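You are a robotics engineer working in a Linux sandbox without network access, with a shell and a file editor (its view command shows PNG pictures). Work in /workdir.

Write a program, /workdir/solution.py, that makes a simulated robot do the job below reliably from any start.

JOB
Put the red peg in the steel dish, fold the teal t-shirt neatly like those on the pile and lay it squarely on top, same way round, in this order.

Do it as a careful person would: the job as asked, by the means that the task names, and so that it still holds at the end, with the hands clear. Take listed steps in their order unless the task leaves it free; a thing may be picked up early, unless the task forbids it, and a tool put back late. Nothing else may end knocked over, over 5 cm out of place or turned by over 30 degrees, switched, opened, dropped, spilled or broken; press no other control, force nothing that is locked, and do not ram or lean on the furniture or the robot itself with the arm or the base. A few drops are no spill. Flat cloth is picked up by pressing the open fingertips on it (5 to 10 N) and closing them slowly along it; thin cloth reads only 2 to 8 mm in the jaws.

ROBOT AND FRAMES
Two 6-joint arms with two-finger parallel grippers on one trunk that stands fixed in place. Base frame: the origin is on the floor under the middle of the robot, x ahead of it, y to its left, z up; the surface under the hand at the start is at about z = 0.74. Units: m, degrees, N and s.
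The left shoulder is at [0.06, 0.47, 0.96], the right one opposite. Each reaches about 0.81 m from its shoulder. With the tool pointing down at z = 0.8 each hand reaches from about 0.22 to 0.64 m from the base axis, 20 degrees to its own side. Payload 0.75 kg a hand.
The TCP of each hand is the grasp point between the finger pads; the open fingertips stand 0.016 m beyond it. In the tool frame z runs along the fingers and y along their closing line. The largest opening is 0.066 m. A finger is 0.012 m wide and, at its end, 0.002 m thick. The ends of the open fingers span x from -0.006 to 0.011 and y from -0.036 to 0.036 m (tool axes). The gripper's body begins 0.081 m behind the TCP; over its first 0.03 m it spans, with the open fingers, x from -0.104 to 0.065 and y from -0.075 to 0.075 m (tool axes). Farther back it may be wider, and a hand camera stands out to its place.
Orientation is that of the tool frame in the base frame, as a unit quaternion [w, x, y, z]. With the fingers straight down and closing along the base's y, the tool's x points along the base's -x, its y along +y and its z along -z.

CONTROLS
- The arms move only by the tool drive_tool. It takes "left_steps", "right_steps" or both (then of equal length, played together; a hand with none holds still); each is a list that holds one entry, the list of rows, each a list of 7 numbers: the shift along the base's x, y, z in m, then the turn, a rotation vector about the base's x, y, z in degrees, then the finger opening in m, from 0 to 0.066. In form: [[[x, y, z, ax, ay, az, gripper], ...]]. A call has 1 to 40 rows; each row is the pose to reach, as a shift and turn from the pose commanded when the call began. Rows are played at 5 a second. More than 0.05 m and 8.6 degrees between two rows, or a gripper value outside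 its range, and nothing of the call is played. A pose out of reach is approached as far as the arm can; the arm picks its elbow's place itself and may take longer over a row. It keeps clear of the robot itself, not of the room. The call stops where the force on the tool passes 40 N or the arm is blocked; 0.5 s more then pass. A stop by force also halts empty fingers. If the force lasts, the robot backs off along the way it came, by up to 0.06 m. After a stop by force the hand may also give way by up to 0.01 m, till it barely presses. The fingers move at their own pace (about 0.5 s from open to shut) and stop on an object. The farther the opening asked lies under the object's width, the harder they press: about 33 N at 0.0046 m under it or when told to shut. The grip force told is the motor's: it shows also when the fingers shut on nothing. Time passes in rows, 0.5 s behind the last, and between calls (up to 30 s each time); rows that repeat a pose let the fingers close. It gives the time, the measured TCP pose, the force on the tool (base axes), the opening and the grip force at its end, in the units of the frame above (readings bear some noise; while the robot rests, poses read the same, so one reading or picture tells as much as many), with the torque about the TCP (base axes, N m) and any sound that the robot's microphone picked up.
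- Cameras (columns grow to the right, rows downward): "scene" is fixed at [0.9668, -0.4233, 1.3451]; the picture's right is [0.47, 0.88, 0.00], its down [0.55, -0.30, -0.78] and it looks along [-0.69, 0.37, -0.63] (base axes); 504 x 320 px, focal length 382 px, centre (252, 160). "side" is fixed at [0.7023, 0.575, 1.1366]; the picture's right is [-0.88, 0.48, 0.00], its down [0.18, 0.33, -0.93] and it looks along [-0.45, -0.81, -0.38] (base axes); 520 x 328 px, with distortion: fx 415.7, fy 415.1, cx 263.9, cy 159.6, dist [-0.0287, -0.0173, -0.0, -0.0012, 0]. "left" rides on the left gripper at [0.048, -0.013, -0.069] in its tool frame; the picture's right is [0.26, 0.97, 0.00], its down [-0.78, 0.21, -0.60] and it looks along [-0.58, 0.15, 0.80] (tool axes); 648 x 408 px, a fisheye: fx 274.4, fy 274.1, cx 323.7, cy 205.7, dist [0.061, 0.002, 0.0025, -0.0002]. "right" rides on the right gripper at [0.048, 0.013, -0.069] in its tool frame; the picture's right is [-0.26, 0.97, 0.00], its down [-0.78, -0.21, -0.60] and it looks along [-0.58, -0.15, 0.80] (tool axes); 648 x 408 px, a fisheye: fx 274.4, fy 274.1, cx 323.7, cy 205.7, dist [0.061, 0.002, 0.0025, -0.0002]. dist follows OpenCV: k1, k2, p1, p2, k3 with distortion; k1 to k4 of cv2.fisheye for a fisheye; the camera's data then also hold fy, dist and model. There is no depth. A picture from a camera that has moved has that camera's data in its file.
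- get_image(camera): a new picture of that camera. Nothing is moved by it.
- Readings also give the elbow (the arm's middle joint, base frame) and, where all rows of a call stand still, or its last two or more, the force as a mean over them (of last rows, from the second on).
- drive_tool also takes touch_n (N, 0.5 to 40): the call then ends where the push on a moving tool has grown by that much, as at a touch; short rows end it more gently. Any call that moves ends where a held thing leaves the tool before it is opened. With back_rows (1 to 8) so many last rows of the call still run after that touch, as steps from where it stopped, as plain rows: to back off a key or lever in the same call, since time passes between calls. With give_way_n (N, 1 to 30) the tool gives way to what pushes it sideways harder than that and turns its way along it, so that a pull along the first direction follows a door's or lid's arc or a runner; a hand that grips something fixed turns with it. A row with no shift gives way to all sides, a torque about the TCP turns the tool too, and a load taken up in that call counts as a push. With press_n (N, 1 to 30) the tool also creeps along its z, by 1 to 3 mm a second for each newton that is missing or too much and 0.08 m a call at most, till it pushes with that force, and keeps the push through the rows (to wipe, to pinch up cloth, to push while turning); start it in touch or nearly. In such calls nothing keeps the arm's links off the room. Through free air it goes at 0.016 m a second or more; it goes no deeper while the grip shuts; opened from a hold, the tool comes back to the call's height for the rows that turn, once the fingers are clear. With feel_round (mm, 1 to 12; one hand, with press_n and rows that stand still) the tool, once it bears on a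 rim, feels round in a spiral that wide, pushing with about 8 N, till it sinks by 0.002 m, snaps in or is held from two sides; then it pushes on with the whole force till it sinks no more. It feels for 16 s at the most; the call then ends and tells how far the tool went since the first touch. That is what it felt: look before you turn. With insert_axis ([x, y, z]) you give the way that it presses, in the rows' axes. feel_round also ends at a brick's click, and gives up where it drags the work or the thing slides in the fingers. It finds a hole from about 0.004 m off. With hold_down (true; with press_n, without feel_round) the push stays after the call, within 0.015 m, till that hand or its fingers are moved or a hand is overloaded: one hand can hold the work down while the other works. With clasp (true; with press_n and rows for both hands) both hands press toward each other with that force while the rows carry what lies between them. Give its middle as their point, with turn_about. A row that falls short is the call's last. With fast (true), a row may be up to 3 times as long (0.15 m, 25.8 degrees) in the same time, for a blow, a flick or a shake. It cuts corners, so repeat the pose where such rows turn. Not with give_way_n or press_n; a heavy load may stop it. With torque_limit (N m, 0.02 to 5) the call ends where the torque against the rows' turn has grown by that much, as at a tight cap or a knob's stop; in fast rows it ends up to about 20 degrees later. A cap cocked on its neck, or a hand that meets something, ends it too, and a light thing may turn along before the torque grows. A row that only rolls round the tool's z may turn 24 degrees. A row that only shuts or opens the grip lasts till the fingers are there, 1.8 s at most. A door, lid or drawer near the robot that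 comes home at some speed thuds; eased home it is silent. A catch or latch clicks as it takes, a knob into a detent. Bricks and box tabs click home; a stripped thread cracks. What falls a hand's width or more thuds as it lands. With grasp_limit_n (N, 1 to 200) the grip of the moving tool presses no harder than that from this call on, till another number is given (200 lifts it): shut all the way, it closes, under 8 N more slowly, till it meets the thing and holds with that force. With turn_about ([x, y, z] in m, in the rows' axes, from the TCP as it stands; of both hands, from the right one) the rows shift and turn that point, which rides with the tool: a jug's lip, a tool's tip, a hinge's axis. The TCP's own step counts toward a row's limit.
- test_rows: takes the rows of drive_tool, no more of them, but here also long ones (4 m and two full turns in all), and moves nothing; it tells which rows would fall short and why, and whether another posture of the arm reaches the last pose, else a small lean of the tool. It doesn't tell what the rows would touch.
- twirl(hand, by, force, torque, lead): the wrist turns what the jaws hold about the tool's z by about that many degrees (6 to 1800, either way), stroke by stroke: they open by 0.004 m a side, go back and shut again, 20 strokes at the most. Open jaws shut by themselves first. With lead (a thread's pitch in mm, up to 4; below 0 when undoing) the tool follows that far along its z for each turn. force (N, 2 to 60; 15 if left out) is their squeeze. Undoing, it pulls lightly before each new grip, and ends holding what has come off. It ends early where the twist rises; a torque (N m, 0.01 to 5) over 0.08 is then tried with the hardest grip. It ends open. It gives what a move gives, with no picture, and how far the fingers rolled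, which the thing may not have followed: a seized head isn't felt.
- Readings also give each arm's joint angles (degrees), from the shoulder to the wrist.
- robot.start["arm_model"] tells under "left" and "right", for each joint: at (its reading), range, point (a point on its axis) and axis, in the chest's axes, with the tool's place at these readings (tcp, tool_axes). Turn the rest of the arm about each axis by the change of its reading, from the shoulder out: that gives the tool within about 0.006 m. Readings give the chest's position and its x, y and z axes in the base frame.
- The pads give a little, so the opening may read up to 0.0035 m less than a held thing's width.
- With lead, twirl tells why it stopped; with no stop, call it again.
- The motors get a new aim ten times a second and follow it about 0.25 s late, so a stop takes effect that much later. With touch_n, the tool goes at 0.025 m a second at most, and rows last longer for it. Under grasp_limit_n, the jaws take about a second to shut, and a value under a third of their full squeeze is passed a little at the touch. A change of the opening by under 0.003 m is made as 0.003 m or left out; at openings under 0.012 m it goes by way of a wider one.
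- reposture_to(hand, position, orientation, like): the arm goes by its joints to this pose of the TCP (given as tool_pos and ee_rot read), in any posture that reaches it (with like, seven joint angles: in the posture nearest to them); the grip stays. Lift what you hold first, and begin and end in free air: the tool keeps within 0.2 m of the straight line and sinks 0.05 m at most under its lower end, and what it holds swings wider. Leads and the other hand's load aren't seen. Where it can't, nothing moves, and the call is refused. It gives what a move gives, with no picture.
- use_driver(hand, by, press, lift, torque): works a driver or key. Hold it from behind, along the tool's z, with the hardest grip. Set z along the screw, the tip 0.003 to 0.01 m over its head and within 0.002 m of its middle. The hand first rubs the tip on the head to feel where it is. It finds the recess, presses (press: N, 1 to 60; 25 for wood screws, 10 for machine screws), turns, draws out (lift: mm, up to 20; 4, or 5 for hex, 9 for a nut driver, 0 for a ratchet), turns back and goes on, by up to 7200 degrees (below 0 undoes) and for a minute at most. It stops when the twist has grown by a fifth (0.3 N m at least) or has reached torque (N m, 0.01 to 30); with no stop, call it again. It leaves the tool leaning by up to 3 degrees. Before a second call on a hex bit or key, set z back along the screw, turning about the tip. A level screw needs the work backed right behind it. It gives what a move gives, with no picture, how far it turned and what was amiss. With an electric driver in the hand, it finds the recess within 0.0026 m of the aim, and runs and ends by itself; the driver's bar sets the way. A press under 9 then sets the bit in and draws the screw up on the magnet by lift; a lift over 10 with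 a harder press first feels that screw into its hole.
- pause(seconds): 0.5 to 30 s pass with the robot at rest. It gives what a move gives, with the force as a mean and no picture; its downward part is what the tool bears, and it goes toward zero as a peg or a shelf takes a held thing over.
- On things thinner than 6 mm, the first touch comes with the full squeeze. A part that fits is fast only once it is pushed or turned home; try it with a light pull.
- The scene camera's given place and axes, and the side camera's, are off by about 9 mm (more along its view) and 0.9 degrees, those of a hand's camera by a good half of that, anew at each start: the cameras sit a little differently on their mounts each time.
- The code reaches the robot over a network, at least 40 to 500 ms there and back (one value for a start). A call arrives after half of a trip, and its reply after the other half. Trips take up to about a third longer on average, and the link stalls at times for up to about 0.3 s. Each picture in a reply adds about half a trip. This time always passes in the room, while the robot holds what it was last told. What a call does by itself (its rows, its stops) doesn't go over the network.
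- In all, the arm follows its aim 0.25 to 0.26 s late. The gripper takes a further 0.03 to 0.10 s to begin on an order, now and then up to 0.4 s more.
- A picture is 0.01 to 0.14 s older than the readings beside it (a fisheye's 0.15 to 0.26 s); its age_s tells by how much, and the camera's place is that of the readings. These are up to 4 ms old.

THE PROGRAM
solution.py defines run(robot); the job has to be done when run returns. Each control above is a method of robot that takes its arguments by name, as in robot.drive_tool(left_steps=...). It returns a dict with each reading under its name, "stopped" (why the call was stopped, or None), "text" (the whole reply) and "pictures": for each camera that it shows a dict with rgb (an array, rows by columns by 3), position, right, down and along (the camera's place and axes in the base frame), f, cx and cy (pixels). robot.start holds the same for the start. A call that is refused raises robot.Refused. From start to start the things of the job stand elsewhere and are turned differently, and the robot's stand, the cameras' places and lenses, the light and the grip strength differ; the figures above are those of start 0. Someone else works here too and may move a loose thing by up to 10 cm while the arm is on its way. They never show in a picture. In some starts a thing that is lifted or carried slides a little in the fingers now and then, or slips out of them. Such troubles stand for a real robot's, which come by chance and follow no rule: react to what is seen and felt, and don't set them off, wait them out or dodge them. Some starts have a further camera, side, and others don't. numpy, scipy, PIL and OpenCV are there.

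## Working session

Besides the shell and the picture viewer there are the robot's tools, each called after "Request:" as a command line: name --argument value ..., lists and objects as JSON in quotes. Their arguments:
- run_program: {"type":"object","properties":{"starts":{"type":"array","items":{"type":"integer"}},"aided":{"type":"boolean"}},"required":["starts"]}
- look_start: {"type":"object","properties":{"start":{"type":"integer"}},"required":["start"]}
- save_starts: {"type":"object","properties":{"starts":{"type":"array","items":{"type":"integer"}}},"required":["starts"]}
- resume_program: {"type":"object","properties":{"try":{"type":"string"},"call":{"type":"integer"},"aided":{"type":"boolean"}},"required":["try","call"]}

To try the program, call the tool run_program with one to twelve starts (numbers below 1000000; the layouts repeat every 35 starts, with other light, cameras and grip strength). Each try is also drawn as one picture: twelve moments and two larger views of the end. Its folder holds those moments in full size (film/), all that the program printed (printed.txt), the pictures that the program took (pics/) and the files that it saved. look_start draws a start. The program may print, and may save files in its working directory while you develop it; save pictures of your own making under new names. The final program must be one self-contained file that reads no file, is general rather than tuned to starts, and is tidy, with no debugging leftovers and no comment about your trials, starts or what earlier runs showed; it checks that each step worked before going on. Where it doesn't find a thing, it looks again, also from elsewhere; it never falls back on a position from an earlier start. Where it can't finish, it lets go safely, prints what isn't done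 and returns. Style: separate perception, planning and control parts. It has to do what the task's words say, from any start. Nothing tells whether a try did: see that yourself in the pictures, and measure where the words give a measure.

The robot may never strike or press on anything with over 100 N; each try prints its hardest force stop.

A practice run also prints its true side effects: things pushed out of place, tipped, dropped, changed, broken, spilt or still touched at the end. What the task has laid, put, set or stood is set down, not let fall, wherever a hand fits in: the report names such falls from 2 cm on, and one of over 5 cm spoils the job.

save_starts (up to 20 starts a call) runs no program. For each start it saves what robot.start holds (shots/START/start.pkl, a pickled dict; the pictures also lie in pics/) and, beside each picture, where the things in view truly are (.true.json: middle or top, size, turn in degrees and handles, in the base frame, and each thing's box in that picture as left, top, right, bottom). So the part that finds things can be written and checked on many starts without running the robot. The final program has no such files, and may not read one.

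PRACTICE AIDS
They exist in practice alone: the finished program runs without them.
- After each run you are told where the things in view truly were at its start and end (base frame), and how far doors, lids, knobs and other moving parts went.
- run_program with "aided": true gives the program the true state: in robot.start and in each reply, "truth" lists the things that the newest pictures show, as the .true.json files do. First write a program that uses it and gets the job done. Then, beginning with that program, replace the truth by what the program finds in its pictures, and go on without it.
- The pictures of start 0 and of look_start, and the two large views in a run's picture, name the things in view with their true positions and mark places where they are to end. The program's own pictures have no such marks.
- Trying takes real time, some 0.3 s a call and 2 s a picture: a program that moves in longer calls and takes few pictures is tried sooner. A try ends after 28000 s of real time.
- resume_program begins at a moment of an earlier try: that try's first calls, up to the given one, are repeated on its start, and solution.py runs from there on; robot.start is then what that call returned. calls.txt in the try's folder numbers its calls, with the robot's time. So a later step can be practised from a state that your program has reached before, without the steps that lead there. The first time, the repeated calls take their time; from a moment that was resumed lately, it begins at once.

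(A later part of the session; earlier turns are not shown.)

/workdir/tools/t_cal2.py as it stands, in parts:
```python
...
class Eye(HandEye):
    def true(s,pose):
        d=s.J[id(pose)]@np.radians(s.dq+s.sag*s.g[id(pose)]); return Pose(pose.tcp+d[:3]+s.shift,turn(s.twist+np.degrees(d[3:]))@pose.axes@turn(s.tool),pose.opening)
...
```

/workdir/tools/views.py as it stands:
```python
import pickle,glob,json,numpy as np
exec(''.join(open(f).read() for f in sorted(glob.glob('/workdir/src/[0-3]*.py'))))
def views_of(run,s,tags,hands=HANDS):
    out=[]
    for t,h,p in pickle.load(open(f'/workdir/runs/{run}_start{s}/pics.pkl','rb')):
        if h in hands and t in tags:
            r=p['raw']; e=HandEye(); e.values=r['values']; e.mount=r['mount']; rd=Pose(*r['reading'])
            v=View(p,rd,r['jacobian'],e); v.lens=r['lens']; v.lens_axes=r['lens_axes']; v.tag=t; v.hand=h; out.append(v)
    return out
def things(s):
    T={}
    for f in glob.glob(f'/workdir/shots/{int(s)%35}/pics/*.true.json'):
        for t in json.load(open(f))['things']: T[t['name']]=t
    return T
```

View /workdir/viz/m1.png

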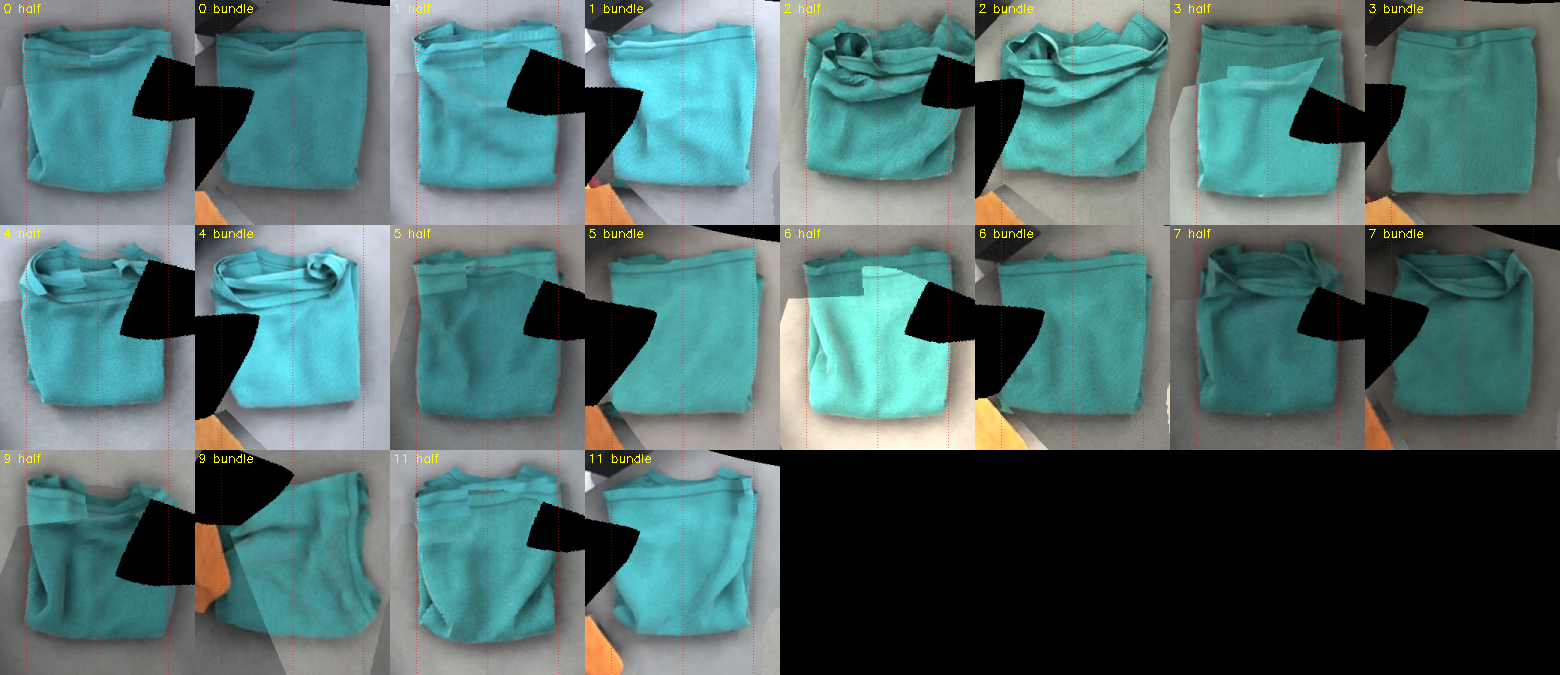

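```bash
cd /workdir && cat tools/crop.py; python3 tools/crop.py 019 0,1,3,5,6,11 6 260 hanging:scene:0:0.3,0.1,0.88,0.2 hanging:scene:1:0.38,-0.15,0.9,0.2 laying:scene:0:0.35,-0.15,0.85,0.2 laid:scene:0:0.33,-0.15,0.82,0.2 "on pile:left:0:0.33,-0.15,0.8,0.2" "on pile:right:0:0.33,-0.15,0.8,0.2"
```

```text
import sys,pickle,glob; sys.path.insert(0,'tools')
from geo import *; from montage import montage
# crop.py run starts cols size x,y,z,r  tag:cam[:index] ...   virtual pinhole view aimed at a point ('P' = pile)
from views import things
def aimed(p,c,r,size):
    if 'model' not in p and 'dist' not in p: p=dict(p,dist=[0]*5,model='pinhole',fy=p['f'])
    o=np.array(p['position']); a=np.array(c)-o; d=np.linalg.norm(a); a/=d
    rt=np.cross(a,[0,0,1]) if abs(a[2])<0.9 else np.cross(a,[1,0,0]); rt/=np.linalg.norm(rt); dn=np.cross(a,rt)
    u=np.linspace(-r,r,size); P=np.array(c)+u[None,:,None]*rt+u[:,None,None]*dn
    uv=project(p,P).astype(np.float32)
    return cv2.remap(p['rgb'],uv[...,0],uv[...,1],cv2.INTER_CUBIC)[:,:,::-1].copy()
if __name__=='__main__':
    run,starts,cols,size=sys.argv[1],sys.argv[2].split(','),int(sys.argv[3]),int(sys.argv[4]); ims=[];labs=[]
    for s in starts:
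        A=pickle.load(open(f'runs/{run}_start{s}/pics.pkl','rb')); pile=things(s.split('_')[0])['folded orange t-shirt']['centre']
        for spec in sys.argv[5:]:
            t,cam,i,box=spec.split(':'); b=box.split(',')
            if b[0]=='P': c=np.array(pile)+[0,0,float(b[1])]; r=float(b[2])
            else: c=list(map(float,b[:3])); r=float(b[3])
            L=[p for tag,k,p in A if tag==t and k==cam]
            ims.append(aimed(L[int(i)],c,r,size) if len(L)>max(int(i),-int(i)-1) else np.zeros((size,size,3),np.uint8)); labs.append(f'{s} {t}')
    cv2.imwrite('viz/m1.png',montage(ims,cols,1.0,labs))
```

View /workdir/viz/m1.png

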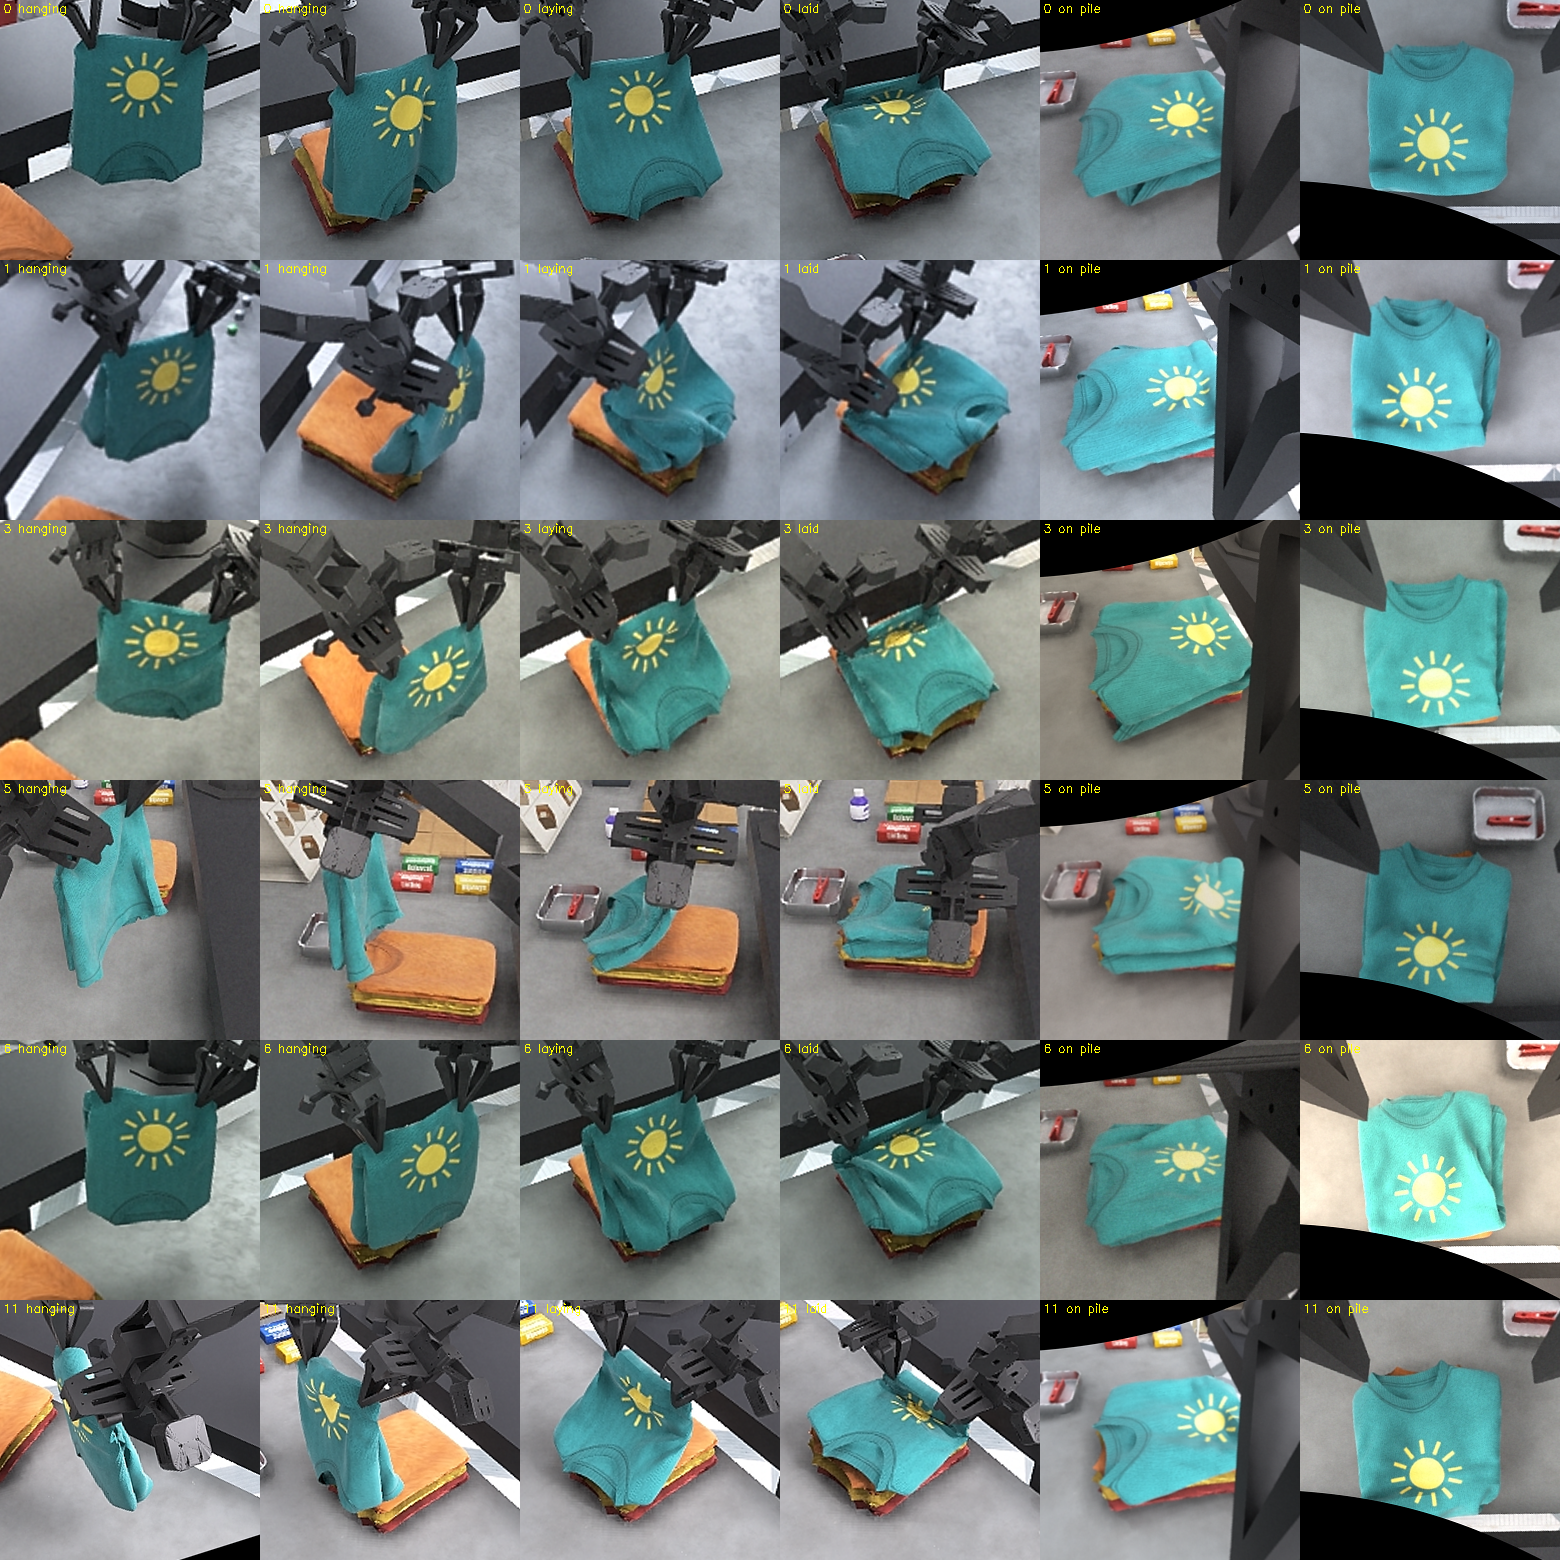

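```bash
cd /workdir && grep -l truth runs/*/log.txt | head; ls runs | wc -l; python3 - <<'E'
import json,glob
f=glob.glob('shots/0/pics/*scene*.true.json')[0]
for t in json.load(open(f)):
    if 'teal' in t['name'] or 'orange' in t['name']: print(t)
E
python3 tools/strip.py 019 0,1,3,5,6,11 6 0.55 -0.03,0.48,0.2,0.745 near strip; grep -n "SHIRT" runs/019_start0/log.txt | cut -c1-200
```

```text
runs/008_start0/log.txt
runs/008_start1/log.txt
runs/008_start11/log.txt
runs/008_start3/log.txt
runs/008_start4/log.txt
runs/008_start6/log.txt
runs/008_start7/log.txt
runs/008_start9/log.txt
runs/009_start0/log.txt
runs/009_start1/log.txt
119
11:  SHIRT [0.27  0.091] 15.3 {} q 0.93
48:  SHIRT [ 0.42  -0.099] 75.4 {} q 0.88
73:  SHIRT [ 0.411 -0.099] 75.3 {'left': [0.093, 0.091]} q 0.92
88:  SHIRT [ 0.317 -0.11 ] 88.3 {'left': [0.096, 0.081]} q 0.8
113:  SHIRT [ 0.32  -0.109] 88.5 {'left': [0.095, 0.083], 'right': [-0.099, -0.1]} q 0.84
128:  SHIRT [ 0.363 -0.088] 58.1 {'left': [0.088, 0.072], 'right': [-0.105, -0.112]} q 0.89
148:  SHIRT [ 0.21  -0.312] 59.8 {'left': [0.088, 0.071], 'right': [-0.105, -0.109]} q 0.99
160:  SHIRT [ 0.249 -0.326] 64.1 {'left': [0.083, 0.102], 'right': [-0.082, -0.097], 'waist': [0.223, 0.235]} q 0.93
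194:  SHIRT [ 0.61  -0.096] 143.8 {'left': [0.082, 0.105], 'right': [-0.077, -0.098], 'waist': [0.228, 0.237]} q 0.9Traceback (most recent call last):
  File "<stdin>", line 4, in <module>
TypeError: string indices must be integers, not 'str'
```

View /workdir/viz/m1.png

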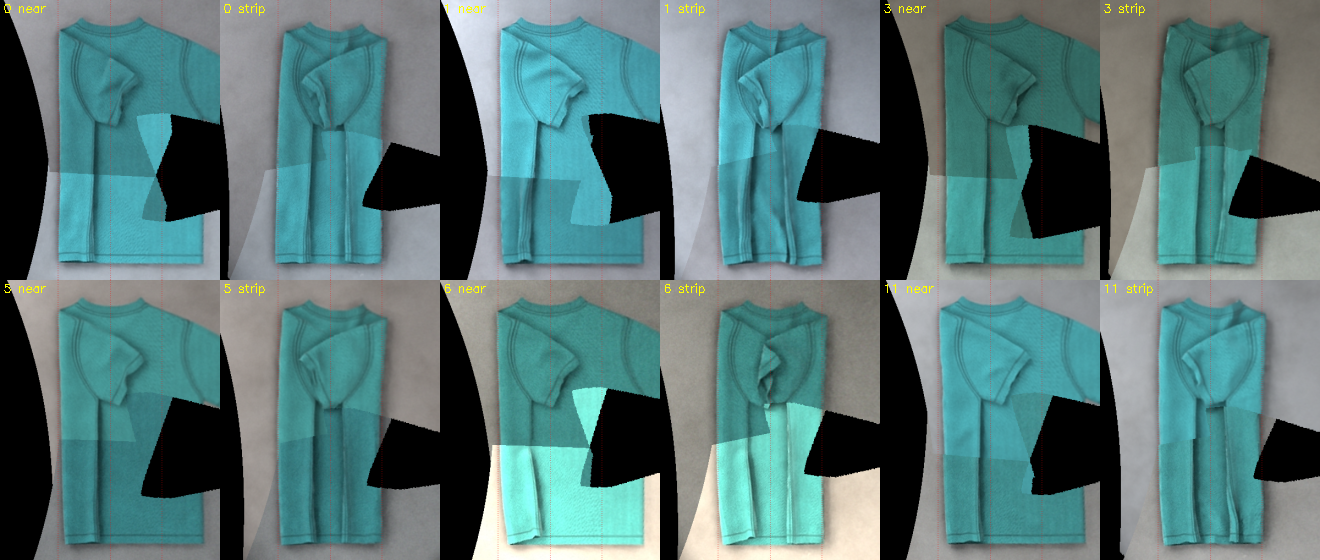

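```bash
cd /workdir && grep -E "^==|truth" runs/009_start0/log.txt | cut -c1-330 | tail -14; python3 tools/crop.py 019 0,2,4,5,7,11 4 390 hanging:scene:0:0.27,0.13,0.9,0.17 hanging:scene:1:0.42,-0.15,0.9,0.17 hanging:left:0:0.27,0.13,0.9,0.2 hanging:right:0:0.27,0.13,0.9,0.2
```

```text
== far
  truth {'centre': [0.347, 0.114, 0.747], 'top_z': 0.77, 'own_corners': [[0.362, -0.113, 0.758], [0.261, -0.108, 0.746], [0.416, 0.204, 0.76], [0.293, 0.233, 0.77]], 'lies_open': 0.49, 'neck': [0.358, 0.315, 0.742]}
== slide3
== strip
  truth {'centre': [0.487, 0.005, 0.749], 'top_z': 0.783, 'own_corners': [[0.269, -0.048, 0.759], [0.271, 0.056, 0.746], [0.59, -0.04, 0.759], [0.576, 0.087, 0.769]], 'lies_open': 0.47, 'neck': [0.674, 0.054, 0.742]}
== half hover
== half pinch
  truth {'centre': [0.483, 0.003, 0.748], 'top_z': 0.781, 'own_corners': [[0.281, -0.062, 0.769], [0.289, 0.044, 0.749], [0.584, -0.044, 0.759], [0.575, 0.084, 0.77]], 'lies_open': 0.44, 'neck': [0.672, 0.047, 0.742]}
  truth {'centre': [0.484, 0.003, 0.748], 'top_z': 0.781, 'own_corners': [[0.281, -0.062, 0.769], [0.289, 0.043, 0.749], [0.584, -0.044, 0.759], [0.575, 0.084, 0.77]], 'lies_open': 0.44, 'neck': [0.672, 0.047, 0.742]}
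== half lifted
== half over
  truth {'centre': [0.401, -0.023, 0.755], 'top_z': 0.787, 'own_corners': [[0.504, -0.042, 0.781], [0.464, 0.076, 0.767], [0.413, -0.095, 0.756], [0.423, 0.037, 0.756]], 'lies_open': 0.24, 'neck': [0.51, -0.014, 0.742]}
== half
  truth {'centre': [0.402, -0.023, 0.754], 'top_z': 0.785, 'own_corners': [[0.517, -0.027, 0.744], [0.485, 0.08, 0.755], [0.413, -0.095, 0.756], [0.421, 0.037, 0.757]], 'lies_open': 0.25, 'neck': [0.51, -0.014, 0.742]}
```

View /workdir/viz/m1.png

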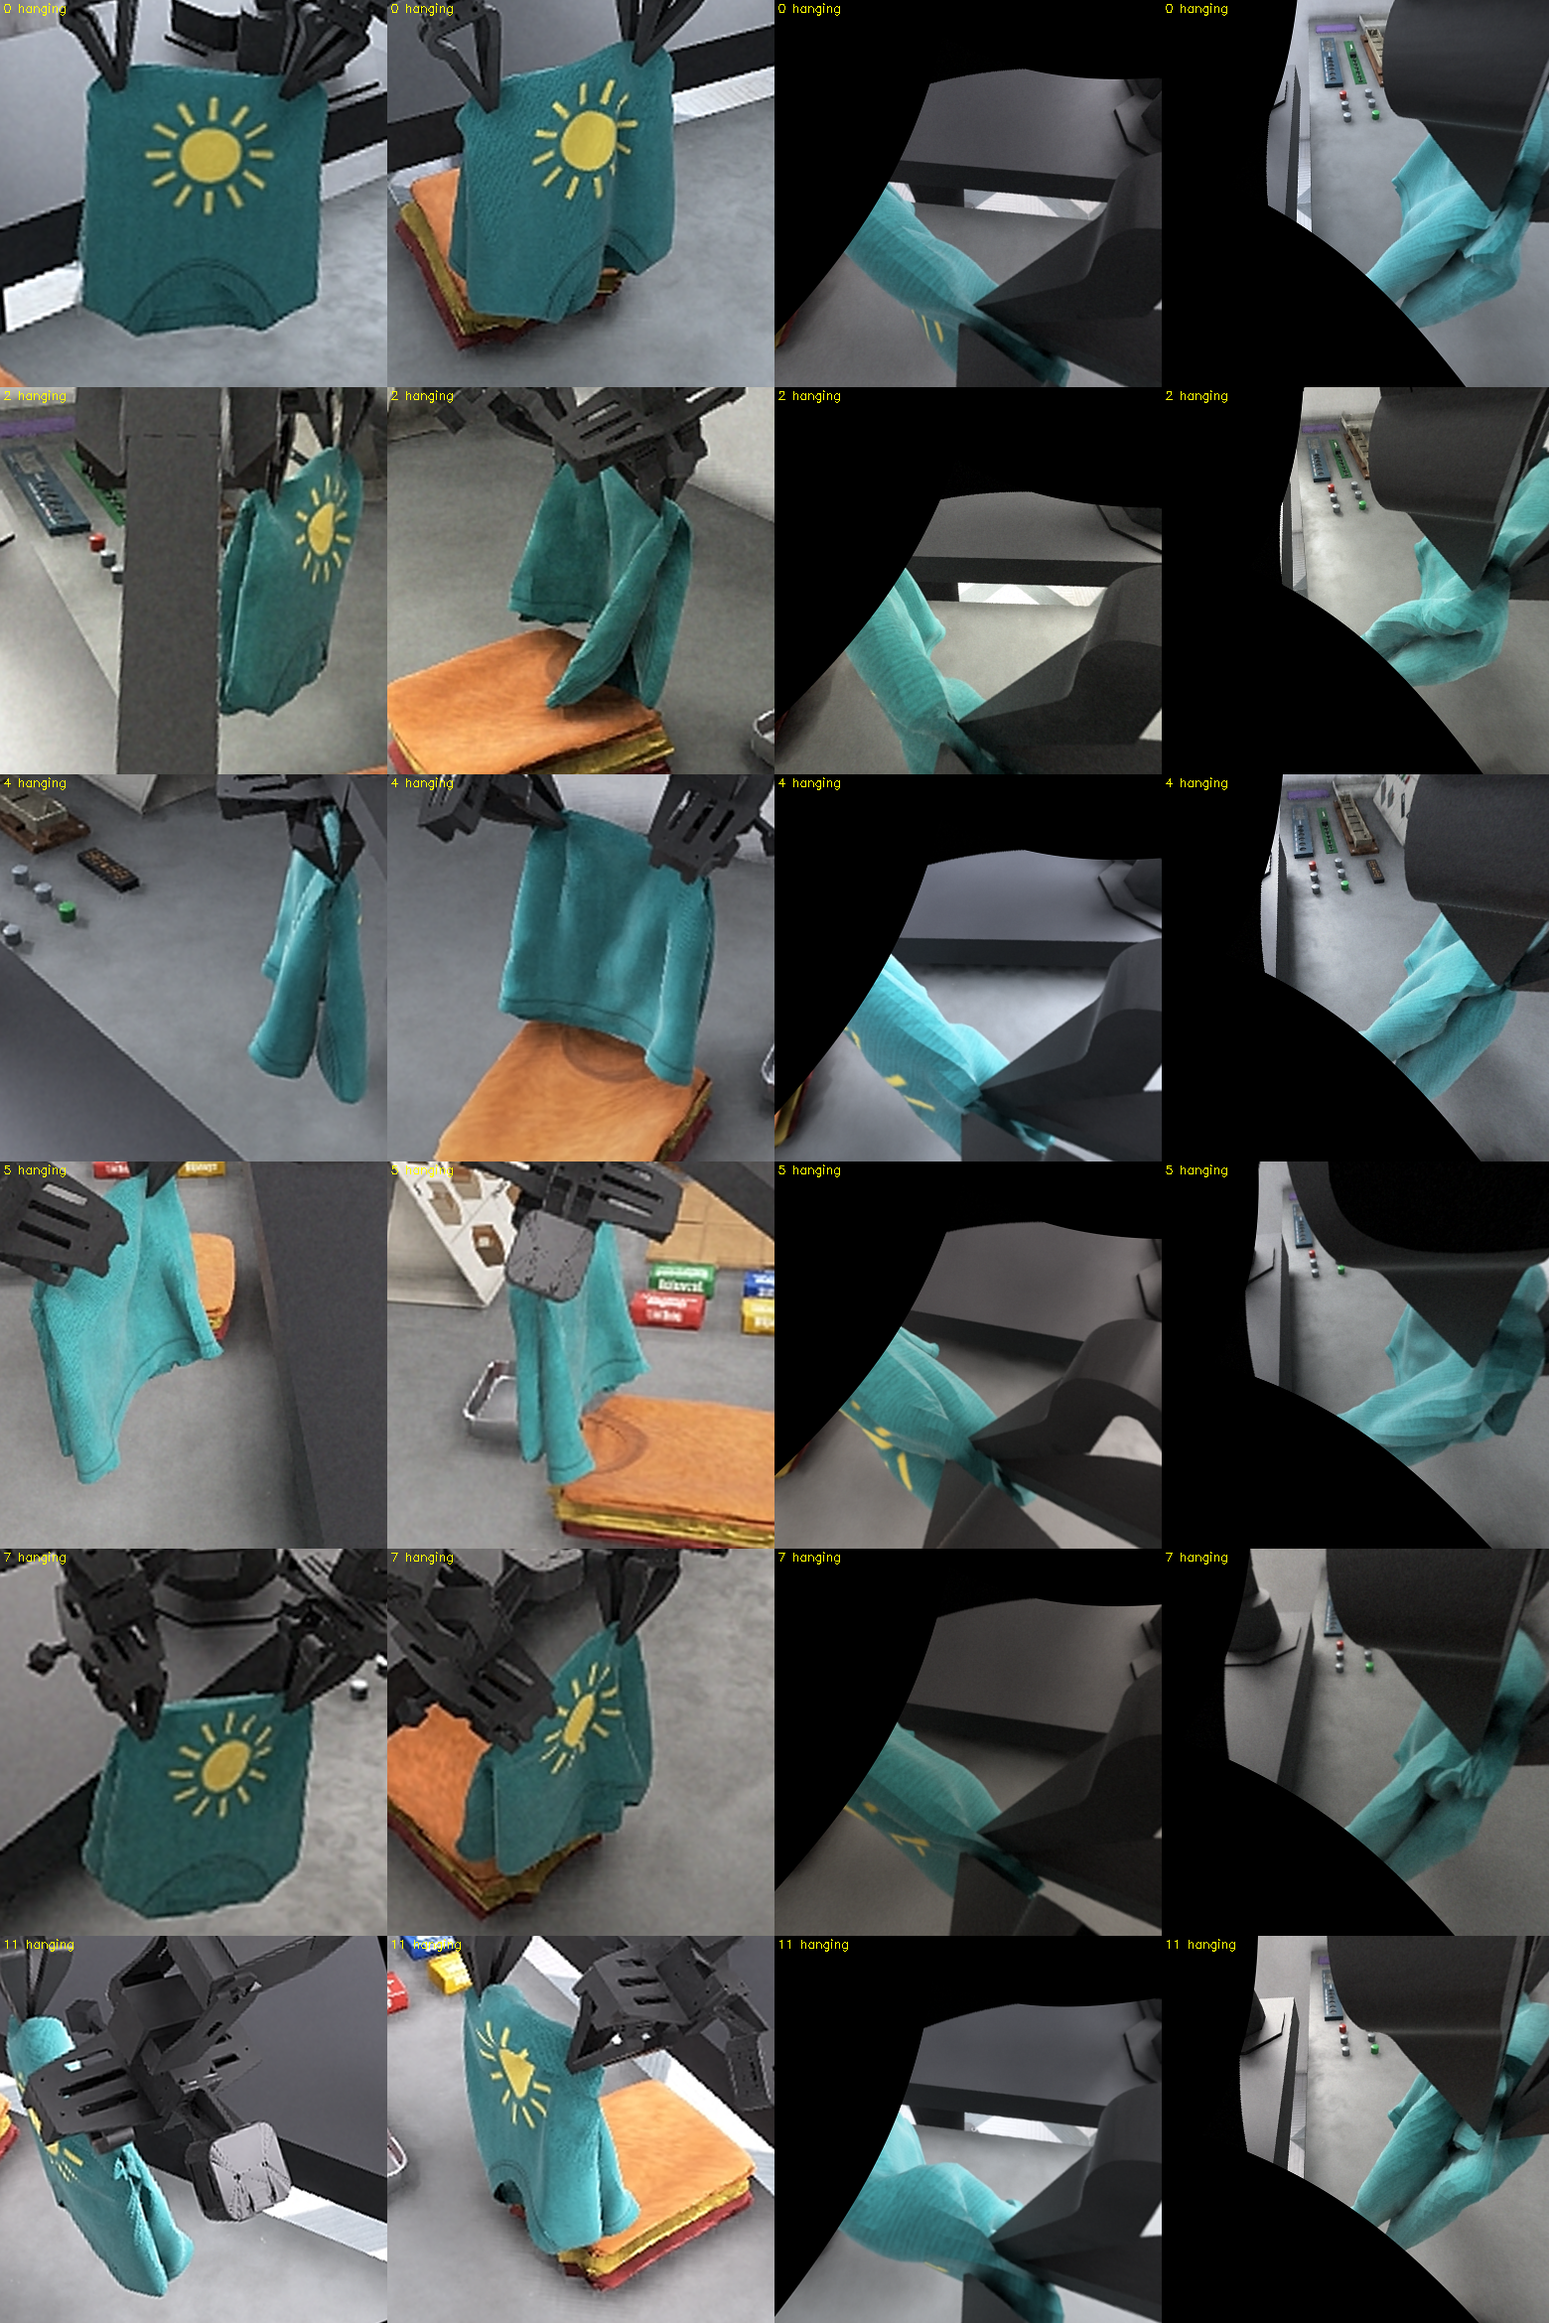

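```bash
cd /workdir && for k in 0 2 11; do echo "--- $k"; awk '/^== pile$/{f=1} /^== bundle$/{f=0} f' runs/019_start$k/log.txt | cut -c1-150; done; echo; awk '/^== return/{f=1} f' runs/019_start0/log.txt | cut -c1-150; echo ---9; awk '/^== half$/{f=1} /^== bundle hover/{f=0} f' runs/019_start9/log.txt | cut -c1-190
```

```text
--- 0
== pile
t=231.7 right tip [ 0.366 -0.433  1.066] err [4. 2. 5.] dR [ 0.5 -0.4 -0.8] F [ -4.4  -0.5 -11.3] w 0.066
  pile found True
  THINGS peg ([0.554, -0.352], 88) dish ([0.562, -0.348], 88) pile (([0.346, -0.433], 4), array([0.179, 0.221, 0.796]))
t=236.7 right tip [ 0.354 -0.542  0.854] err [ 1.  3. -3.] dR [ 1.3  1.4 -0. ] F [-11.2   5.4   1.7] w 0.066
t=238.3 right tip [ 0.347 -0.541  0.77 ] err [-6.  5. -2.] dR [0.8 1.1 0.1] F [ 5.5 -1.9  5.7] w 0.066
t=239.9 right tip [ 0.347 -0.543  0.745] err [-6.  3. -2.] dR [ 0.2  0.8 -0.2] F [-0.8  0.3  5.9] w 0.066
t=242.6 right tip [ 0.35  -0.474  0.748] err [ 1. -3.  1.] dR [-0.3  0.2 -0.5] F [12.4 -6.8 -5.9] w 0.066
t=244.6 right tip [ 0.348 -0.398  0.752] err [ 3. -4.  5.] dR [-0.5 -0.2 -0.6] F [12.6 -2.6 -6.2] w 0.066
t=246.5 right tip [ 0.35  -0.319  0.755] err [ 8. -2.  8.] dR [-0.3 -1.2 -0.3] F [-10.2  -6.9   9.2] w 0.066
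t=248.0 right tip [ 0.35  -0.311  0.754] err [0. 0. 0.] dR [0. 0. 0.] F [-2.5  0.7 -0.8] w 0.066
  !! False stopped in row 3 (right hand): the force on the tool passed its limit at 40 N (the readings are from after the stop); the commanded pose is
t=251.1 right tip [ 0.344 -0.281  0.755] err [0. 0. 0.] dR [0. 0. 0.] F [-1.2  0.3 -2. ] w 0.066
  !! False stopped in row 4 (right hand): the force on the tool passed its limit at 40 N (the readings are from after the stop); the commanded pose is
== pile near
t=255.2 right tip [ 0.339 -0.14   1.052] err [-5. -0. -9.] dR [-0.7  1.4 -1.3] F [-16.5 -16.6 -12.4] w 0.066
  pile found True
  THINGS peg ([0.554, -0.352], 88) dish ([0.562, -0.348], 88) pile (([0.345, -0.166], 0), array([0.179, 0.221, 0.796]))
--- 2
== pile
t=190.7 right tip [ 0.355 -0.413  1.061] err [1. 2. 0.] dR [ 0.9 -0.5 -0.5] F [ 0.2  1.1 -7.6] w 0.0659
  pile found True
  THINGS peg ([0.544, -0.36], 88) dish ([0.556, -0.352], 88) pile (([0.337, -0.414], 0), array([0.182, 0.222, 0.793]))
t=194.6 right tip [ 0.329 -0.523  0.85 ] err [-7.  4. -7.] dR [ 1.2  2.4 -0.3] F [-9.4  4.8  3.3] w 0.0659
t=195.8 right tip [ 0.334 -0.526  0.771] err [-3.  2. -1.] dR [ 0.5  1.1 -0.3] F [ 1.9 -2.6  5.5] w 0.0659
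t=197.0 right tip [ 0.335 -0.526  0.746] err [-2.  1. -1.] dR [ 0.1  0.3 -0. ] F [ 2.5 -0.4  5.1] w 0.0659
t=198.9 right tip [ 0.337 -0.455  0.752] err [ 2. -2.  5.] dR [-0.9 -0.  -0.4] F [10.1 -5.4 -3.9] w 0.0659
t=200.7 right tip [ 0.337 -0.382  0.753] err [ 3. -4.  6.] dR [-0.7 -1.2 -0.5] F [ 8.3 -4.2  1.1] w 0.0659
t=202.0 right tip [ 0.338 -0.355  0.753] err [0. 0. 0.] dR [0. 0. 0.] F [ 2.2  1.6 -2.9] w 0.0659
  !! False stopped in row 4 (right hand): the force on the tool passed its limit at 40 N (the readings are from after the stop); the commanded pose is
t=203.2 right tip [ 0.339 -0.311  0.755] err [0. 0. 0.] dR [0. 0. 0.] F [ 5.3  1.9 -1.8] w 0.0659
  !! False stopped in row 4 (right hand): the force on the tool passed its limit at 40 N (the readings are from after the stop); the commanded pose is
t=204.9 right tip [ 0.336 -0.283  0.755] err [0. 0. 0.] dR [0. 0. 0.] F [ 4.6  3.  -4.1] w 0.0659
  !! False stopped in row 3 (right hand): the force on the tool passed its limit at 40 N (the readings are from after the stop); the commanded pose is
== pile near
t=208.3 right tip [ 0.339 -0.141  1.052] err [-5. -1. -9.] dR [-0.7  1.8 -0.4] F [-13.  -14.1  -9.3] w 0.0659
  pile found True
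  THINGS peg ([0.544, -0.36], 88) dish ([0.556, -0.352], 88) pile (([0.346, -0.168], -3), array([0.182, 0.222, 0.793]))
--- 11
== pile
t=197.1 right tip [ 0.364 -0.41   1.066] err [4. 1. 5.] dR [ 0.8 -0.3 -0.8] F [ 0.3  0.9 -7.5] w 0.0661
  pile found True
  THINGS peg ([0.552, -0.345], 90) dish ([0.556, -0.343], 88) pile (([0.346, -0.413], 3), array([0.181, 0.224, 0.8  ]))
t=201.5 right tip [ 0.352 -0.522  0.857] err [ 0.  4. -1.] dR [1.5 1.8 0.1] F [-10.4   6.9   1.1] w 0.0661
t=202.8 right tip [ 0.346 -0.521  0.771] err [-6.  4. -1.] dR [ 0.4  1.4 -0.4] F [ 2.3 -1.9  5.2] w 0.0661
t=204.1 right tip [ 0.347 -0.523  0.746] err [-5.  3. -2.] dR [0.4 0.6 0. ] F [-9.8  4.1 12.2] w 0.0655
t=206.2 right tip [ 0.347 -0.454  0.748] err [-1. -2.  0.] dR [-0.4  0.3 -0.5] F [10.  -4.1 -9. ] w 0.0661
t=207.9 right tip [ 0.343 -0.381  0.747] err [-0. -4. -0.] dR [-0.5  0.4 -0.4] F [ 11.2  -2.6 -11. ] w 0.0661
t=209.6 right tip [ 0.346 -0.304  0.75 ] err [ 7. -3.  3.] dR [-0.6 -0.9 -0.4] F [-4.8 -3.7  0.7] w 0.0661
t=211.1 right tip [ 0.339 -0.243  0.747] err [ 4. -2. -0.] dR [-0.7  0.  -0.1] F [-7.9 -6.1  7. ] w 0.0661
t=213.5 right tip [ 0.337 -0.254  0.868] err [ 1. -1.  0.] dR [-0.5 -0.1  0.8] F [-1.5  0.3 -9.9] w 0.0661
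== pile near
t=217.4 right tip [ 0.344 -0.137  1.061] err [0. 3. 0.] dR [-1.   1.2  1. ] F [-14.4 -16.2 -11.2] w 0.0661
  pile found True
  THINGS peg ([0.552, -0.345], 90) dish ([0.556, -0.343], 88) pile (([0.33, -0.15], 5), array([0.181, 0.223, 0.8  ]))

== return
t=319.6 right tip [ 0.362 -0.27   1.04 ] err [ 3. -3. -1.] dR [-1.  -0.4  0.4] F [16.3 11.4  7.4] w 0.066
t=322.9 left tip [ 0.34  -0.05   0.857] err [-5.  3. -1.] dR [ 1.   1.7 -0.1] F [ 3.4 -2.6  4.7] w 0.066
t=324.7 left tip [ 0.339 -0.049  0.773] err [-5.  4.  0.] dR [ 0.2  0.8 -0.2] F [ 1.1 -1.   4.2] w 0.066
t=326.5 left tip [ 0.342 -0.051  0.747] err [-2.  2. -1.] dR [ 0.5  0.3 -0.2] F [-8.1  9.5  6.4] w 0.066
t=329.5 left tip [ 0.349 -0.105  0.752] err [4. 1. 4.] dR [-0.1 -0.3 -0.3] F [-9.6 16.9  6.1] w 0.066
t=333.5 left tip [ 0.352 -0.095  0.868] err [ 7. -3. -0.] dR [ 0.3 -0.1  0.1] F [-0.4  0.3 -8.5] w 0.066
t=337.9 left tip [0.338 0.298 1.043] err [ 2. -3.  3.] dR [ 1.6 -1.1 -0.3] F [ 1.8 -1.7 -4.3] w 0.066
t=341.8 right tip [ 0.344 -0.094  0.856] err [-2. -1. -1.] dR [-2.6 -0.6  0.5] F [-13.1 -24.6  -1.6] w 0.066
t=343.6 right tip [ 0.34  -0.096  0.768] err [-5. -3. -4.] dR [-1.1  0.2  0.2] F [3.5 7.6 4.3] w 0.066
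t=345.4 right tip [ 0.341 -0.097  0.745] err [-4. -4. -2.] dR [-1.1  0.4  0.4] F [ -8.3 -11.1   5.7] w 0.066
t=348.5 right tip [ 0.345 -0.168  0.748] err [ 2. -2.  0.] dR [0.3 0.4 0.6] F [10.2 17.7 -8.4] w 0.066
t=351.4 right tip [ 0.344 -0.24   0.751] err [2. 2. 3.] dR [0.9 0.1 0.5] F [ 9.2 16.2 -3.9] w 0.066
t=353.5 right tip [ 0.342 -0.311  0.754] err [2. 7. 6.] dR [ 1.3 -0.4  0.4] F [ 8.5 15.4  1.7] w 0.066
t=354.9 right tip [ 0.343 -0.329  0.754] err [3. 5. 6.] dR [ 1.1 -0.7  0.2] F [ 8.7 13.8  0.1] w 0.066
t=358.9 right tip [ 0.338 -0.316  0.866] err [-1.  4. -1.] dR [ 0.2  0.9 -0.5] F [-2.3 -3.1 -9.2] w 0.066
== end
t=365.3 right tip [ 0.348 -0.418  1.04 ] err [ 3.  0. -1.] dR [-0.2  2.  -1. ] F [-12.7  -3.4  -8.7] w 0.066
t=370.2 right tip [ 0.341 -0.432  1.06 ] err [ 2.  1. -0.] dR [-0.3  1.8 -0.7] F [-11.3  -0.8  -9.3] w 0.066
t=375.1 right tip [ 0.377 -0.237  0.862] err [ 1. -4.  1.] dR [0.1 0.3 0.9] F [-10.3  -9.9   1.1] w 0.066
---9
== half
t=161.3 left tip [0.402 0.148 1.041] err [-2. -5.  0.] dR [ 1.7  1.3 -0.3] F [-19.1  18.4 -11. ] w 0.0659
t=161.3 right tip [ 0.311 -0.102  1.04 ] err [-2.  3. -0.] dR [ 0.2  0.4 -0.3] F [ 6.5  7.2 -0.3] w 0.0659
  SHIRT [ 0.245 -0.335] 66.3 {'left': [0.083, 0.08], 'right': [-0.094, -0.116], 'waist': [0.226, 0.241]} q 0.88
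== slide4
t=164.5 left tip [0.477 0.022 0.854] err [-2.  5.  0.] dR [2.2 0.3 0.4] F [-8.5  9.2  3.1] w 0.0
t=164.5 right tip [ 0.307 -0.074  0.851] err [ 1. -3. -1.] dR [-1.8 -1.8  0.5] F [2.4 2.3 4.5] w 0.0
t=165.7 left tip [0.475 0.02  0.764] err [-4.  3. -1.] dR [1.3 0.3 0.1] F [ 1.9 -2.8  4.6] w 0.0
t=165.7 right tip [ 0.303 -0.074  0.767] err [-3. -3.  3.] dR [-0.8 -0.8  0.8] F [0.8 3.6 5.4] w 0.0
t=166.7 left tip [0.474 0.017 0.75 ] err [-5.  1. -3.] dR [ 0.6  0.4 -0.4] F [-1.4  1.5  4.4] w 0.0
t=166.7 right tip [ 0.304 -0.072  0.752] err [-2. -2.  0.] dR [-0.1 -0.3 -0. ] F [0.  1.4 5.7] w 0.0
t=171.8 left tip [0.311 0.179 0.74 ] err [ 31. -19. -13.] dR [-2.1 -4.9 -0. ] F [21.6 -8.3 14.5] w 0.0
t=171.8 right tip [0.356 0.006 0.746] err [ 6.  4. -6.] dR [0.3 1.3 0.3] F [ -8.7 -14.8  11. ] w 0.0
t=172.8 left tip [0.289 0.192 0.804] err [ 9. -8. -8.] dR [ 1.7 -1.2  0.2] F [ 0.5  1.  -8. ] w 0.0
t=172.8 right tip [0.353 0.005 0.806] err [ 3.  3. -6.] dR [-0.9  2.1  0.5] F [ 0.7 -0.8 -7.2] w 0.0
t=177.8 left tip [0.338 0.229 0.995] err [ 5. -3.  4.] dR [1.2 0.7 0. ] F [ 0.  -0.5 -4. ] w 0.0659
== pile
t=180.8 right tip [ 0.31  -0.324  1.063] err [1. 4. 3.] dR [ 1.5 -0.1 -0.5] F [ 0.8  1.8 -7.4] w 0.0659
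  pile found True
  THINGS peg ([0.506, -0.309], -90) dish ([0.508, -0.301], 88) pile (([0.295, -0.329], -5), array([0.179, 0.223, 0.796]))
t=184.6 right tip [ 0.28  -0.441  0.853] err [-4. -0. -4.] dR [ 1.   2.4 -0.5] F [0.9 0.9 6.2] w 0.0659
t=185.8 right tip [ 0.283 -0.44   0.772] err [-2.  1. -0.] dR [ 0.6  0.8 -0.1] F [ 2.1 -2.2  6.5] w 0.0659
t=187.0 right tip [ 0.282 -0.44   0.746] err [-3.  1. -1.] dR [ 0.1  0.5 -0.1] F [-1.8 -0.6  6.1] w 0.0659
t=188.7 right tip [ 0.303 -0.373  0.748] err [ 6. -3.  1.] dR [-0.5 -0.3 -0.8] F [-6.6 -2.1  5.9] w 0.0659
t=190.3 right tip [ 0.315 -0.3    0.749] err [ 4. -3.  2.] dR [-0.5 -0.6 -0.4] F [-8.3 -6.5 10.2] w 0.0659
t=191.8 right tip [ 0.325 -0.242  0.75 ] err [ 3. -2.  3.] dR [-0.7 -0.8  0.6] F [-7.  -9.5 12.2] w 0.0659
t=193.7 right tip [ 0.323 -0.253  0.871] err [ 2. -1.  3.] dR [-0.4 -0.2  0.5] F [-0.9  1.8 -8.4] w 0.0659
== pile near
t=197.1 right tip [ 0.344 -0.136  1.06 ] err [ 0.  4. -1.] dR [-1.1  0.9  0.3] F [-13.8 -16.1  -9.7] w 0.0659
  pile found True
  THINGS peg ([0.506, -0.309], -90) dish ([0.508, -0.301], 88) pile (([0.323, -0.143], -2), array([0.179, 0.223, 0.796]))
== bundle
t=200.0 left tip [0.331 0.156 0.988] err [-3. -5. -3.] dR [0.5 1.8 0.4] F [-6.9 10.2 -2.9] w 0.0659
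t=200.0 right tip [ 0.347 -0.187  1.037] err [ 2. -1. -4.] dR [-0.5  0.5  0.4] F [14.8 13.9  6.8] w 0.0659
  SHIRT [ 0.728 -0.052] 164.0 {'left': [0.086, 0.088], 'right': [-0.093, -0.106], 'waist': [0.23, 0.245]} q 0.78
t=205.3 left tip [0.524 0.079 0.914] err [1. 1. 2.] dR [1.2 1.4 0. ] F [-23.9  13.8  -1.5] w 0.0659
t=205.3 right tip [ 0.481 -0.036  0.917] err [0. 2. 6.] dR [1.  0.6 0.1] F [-18.9 -15.8  -2. ] w 0.0659
```

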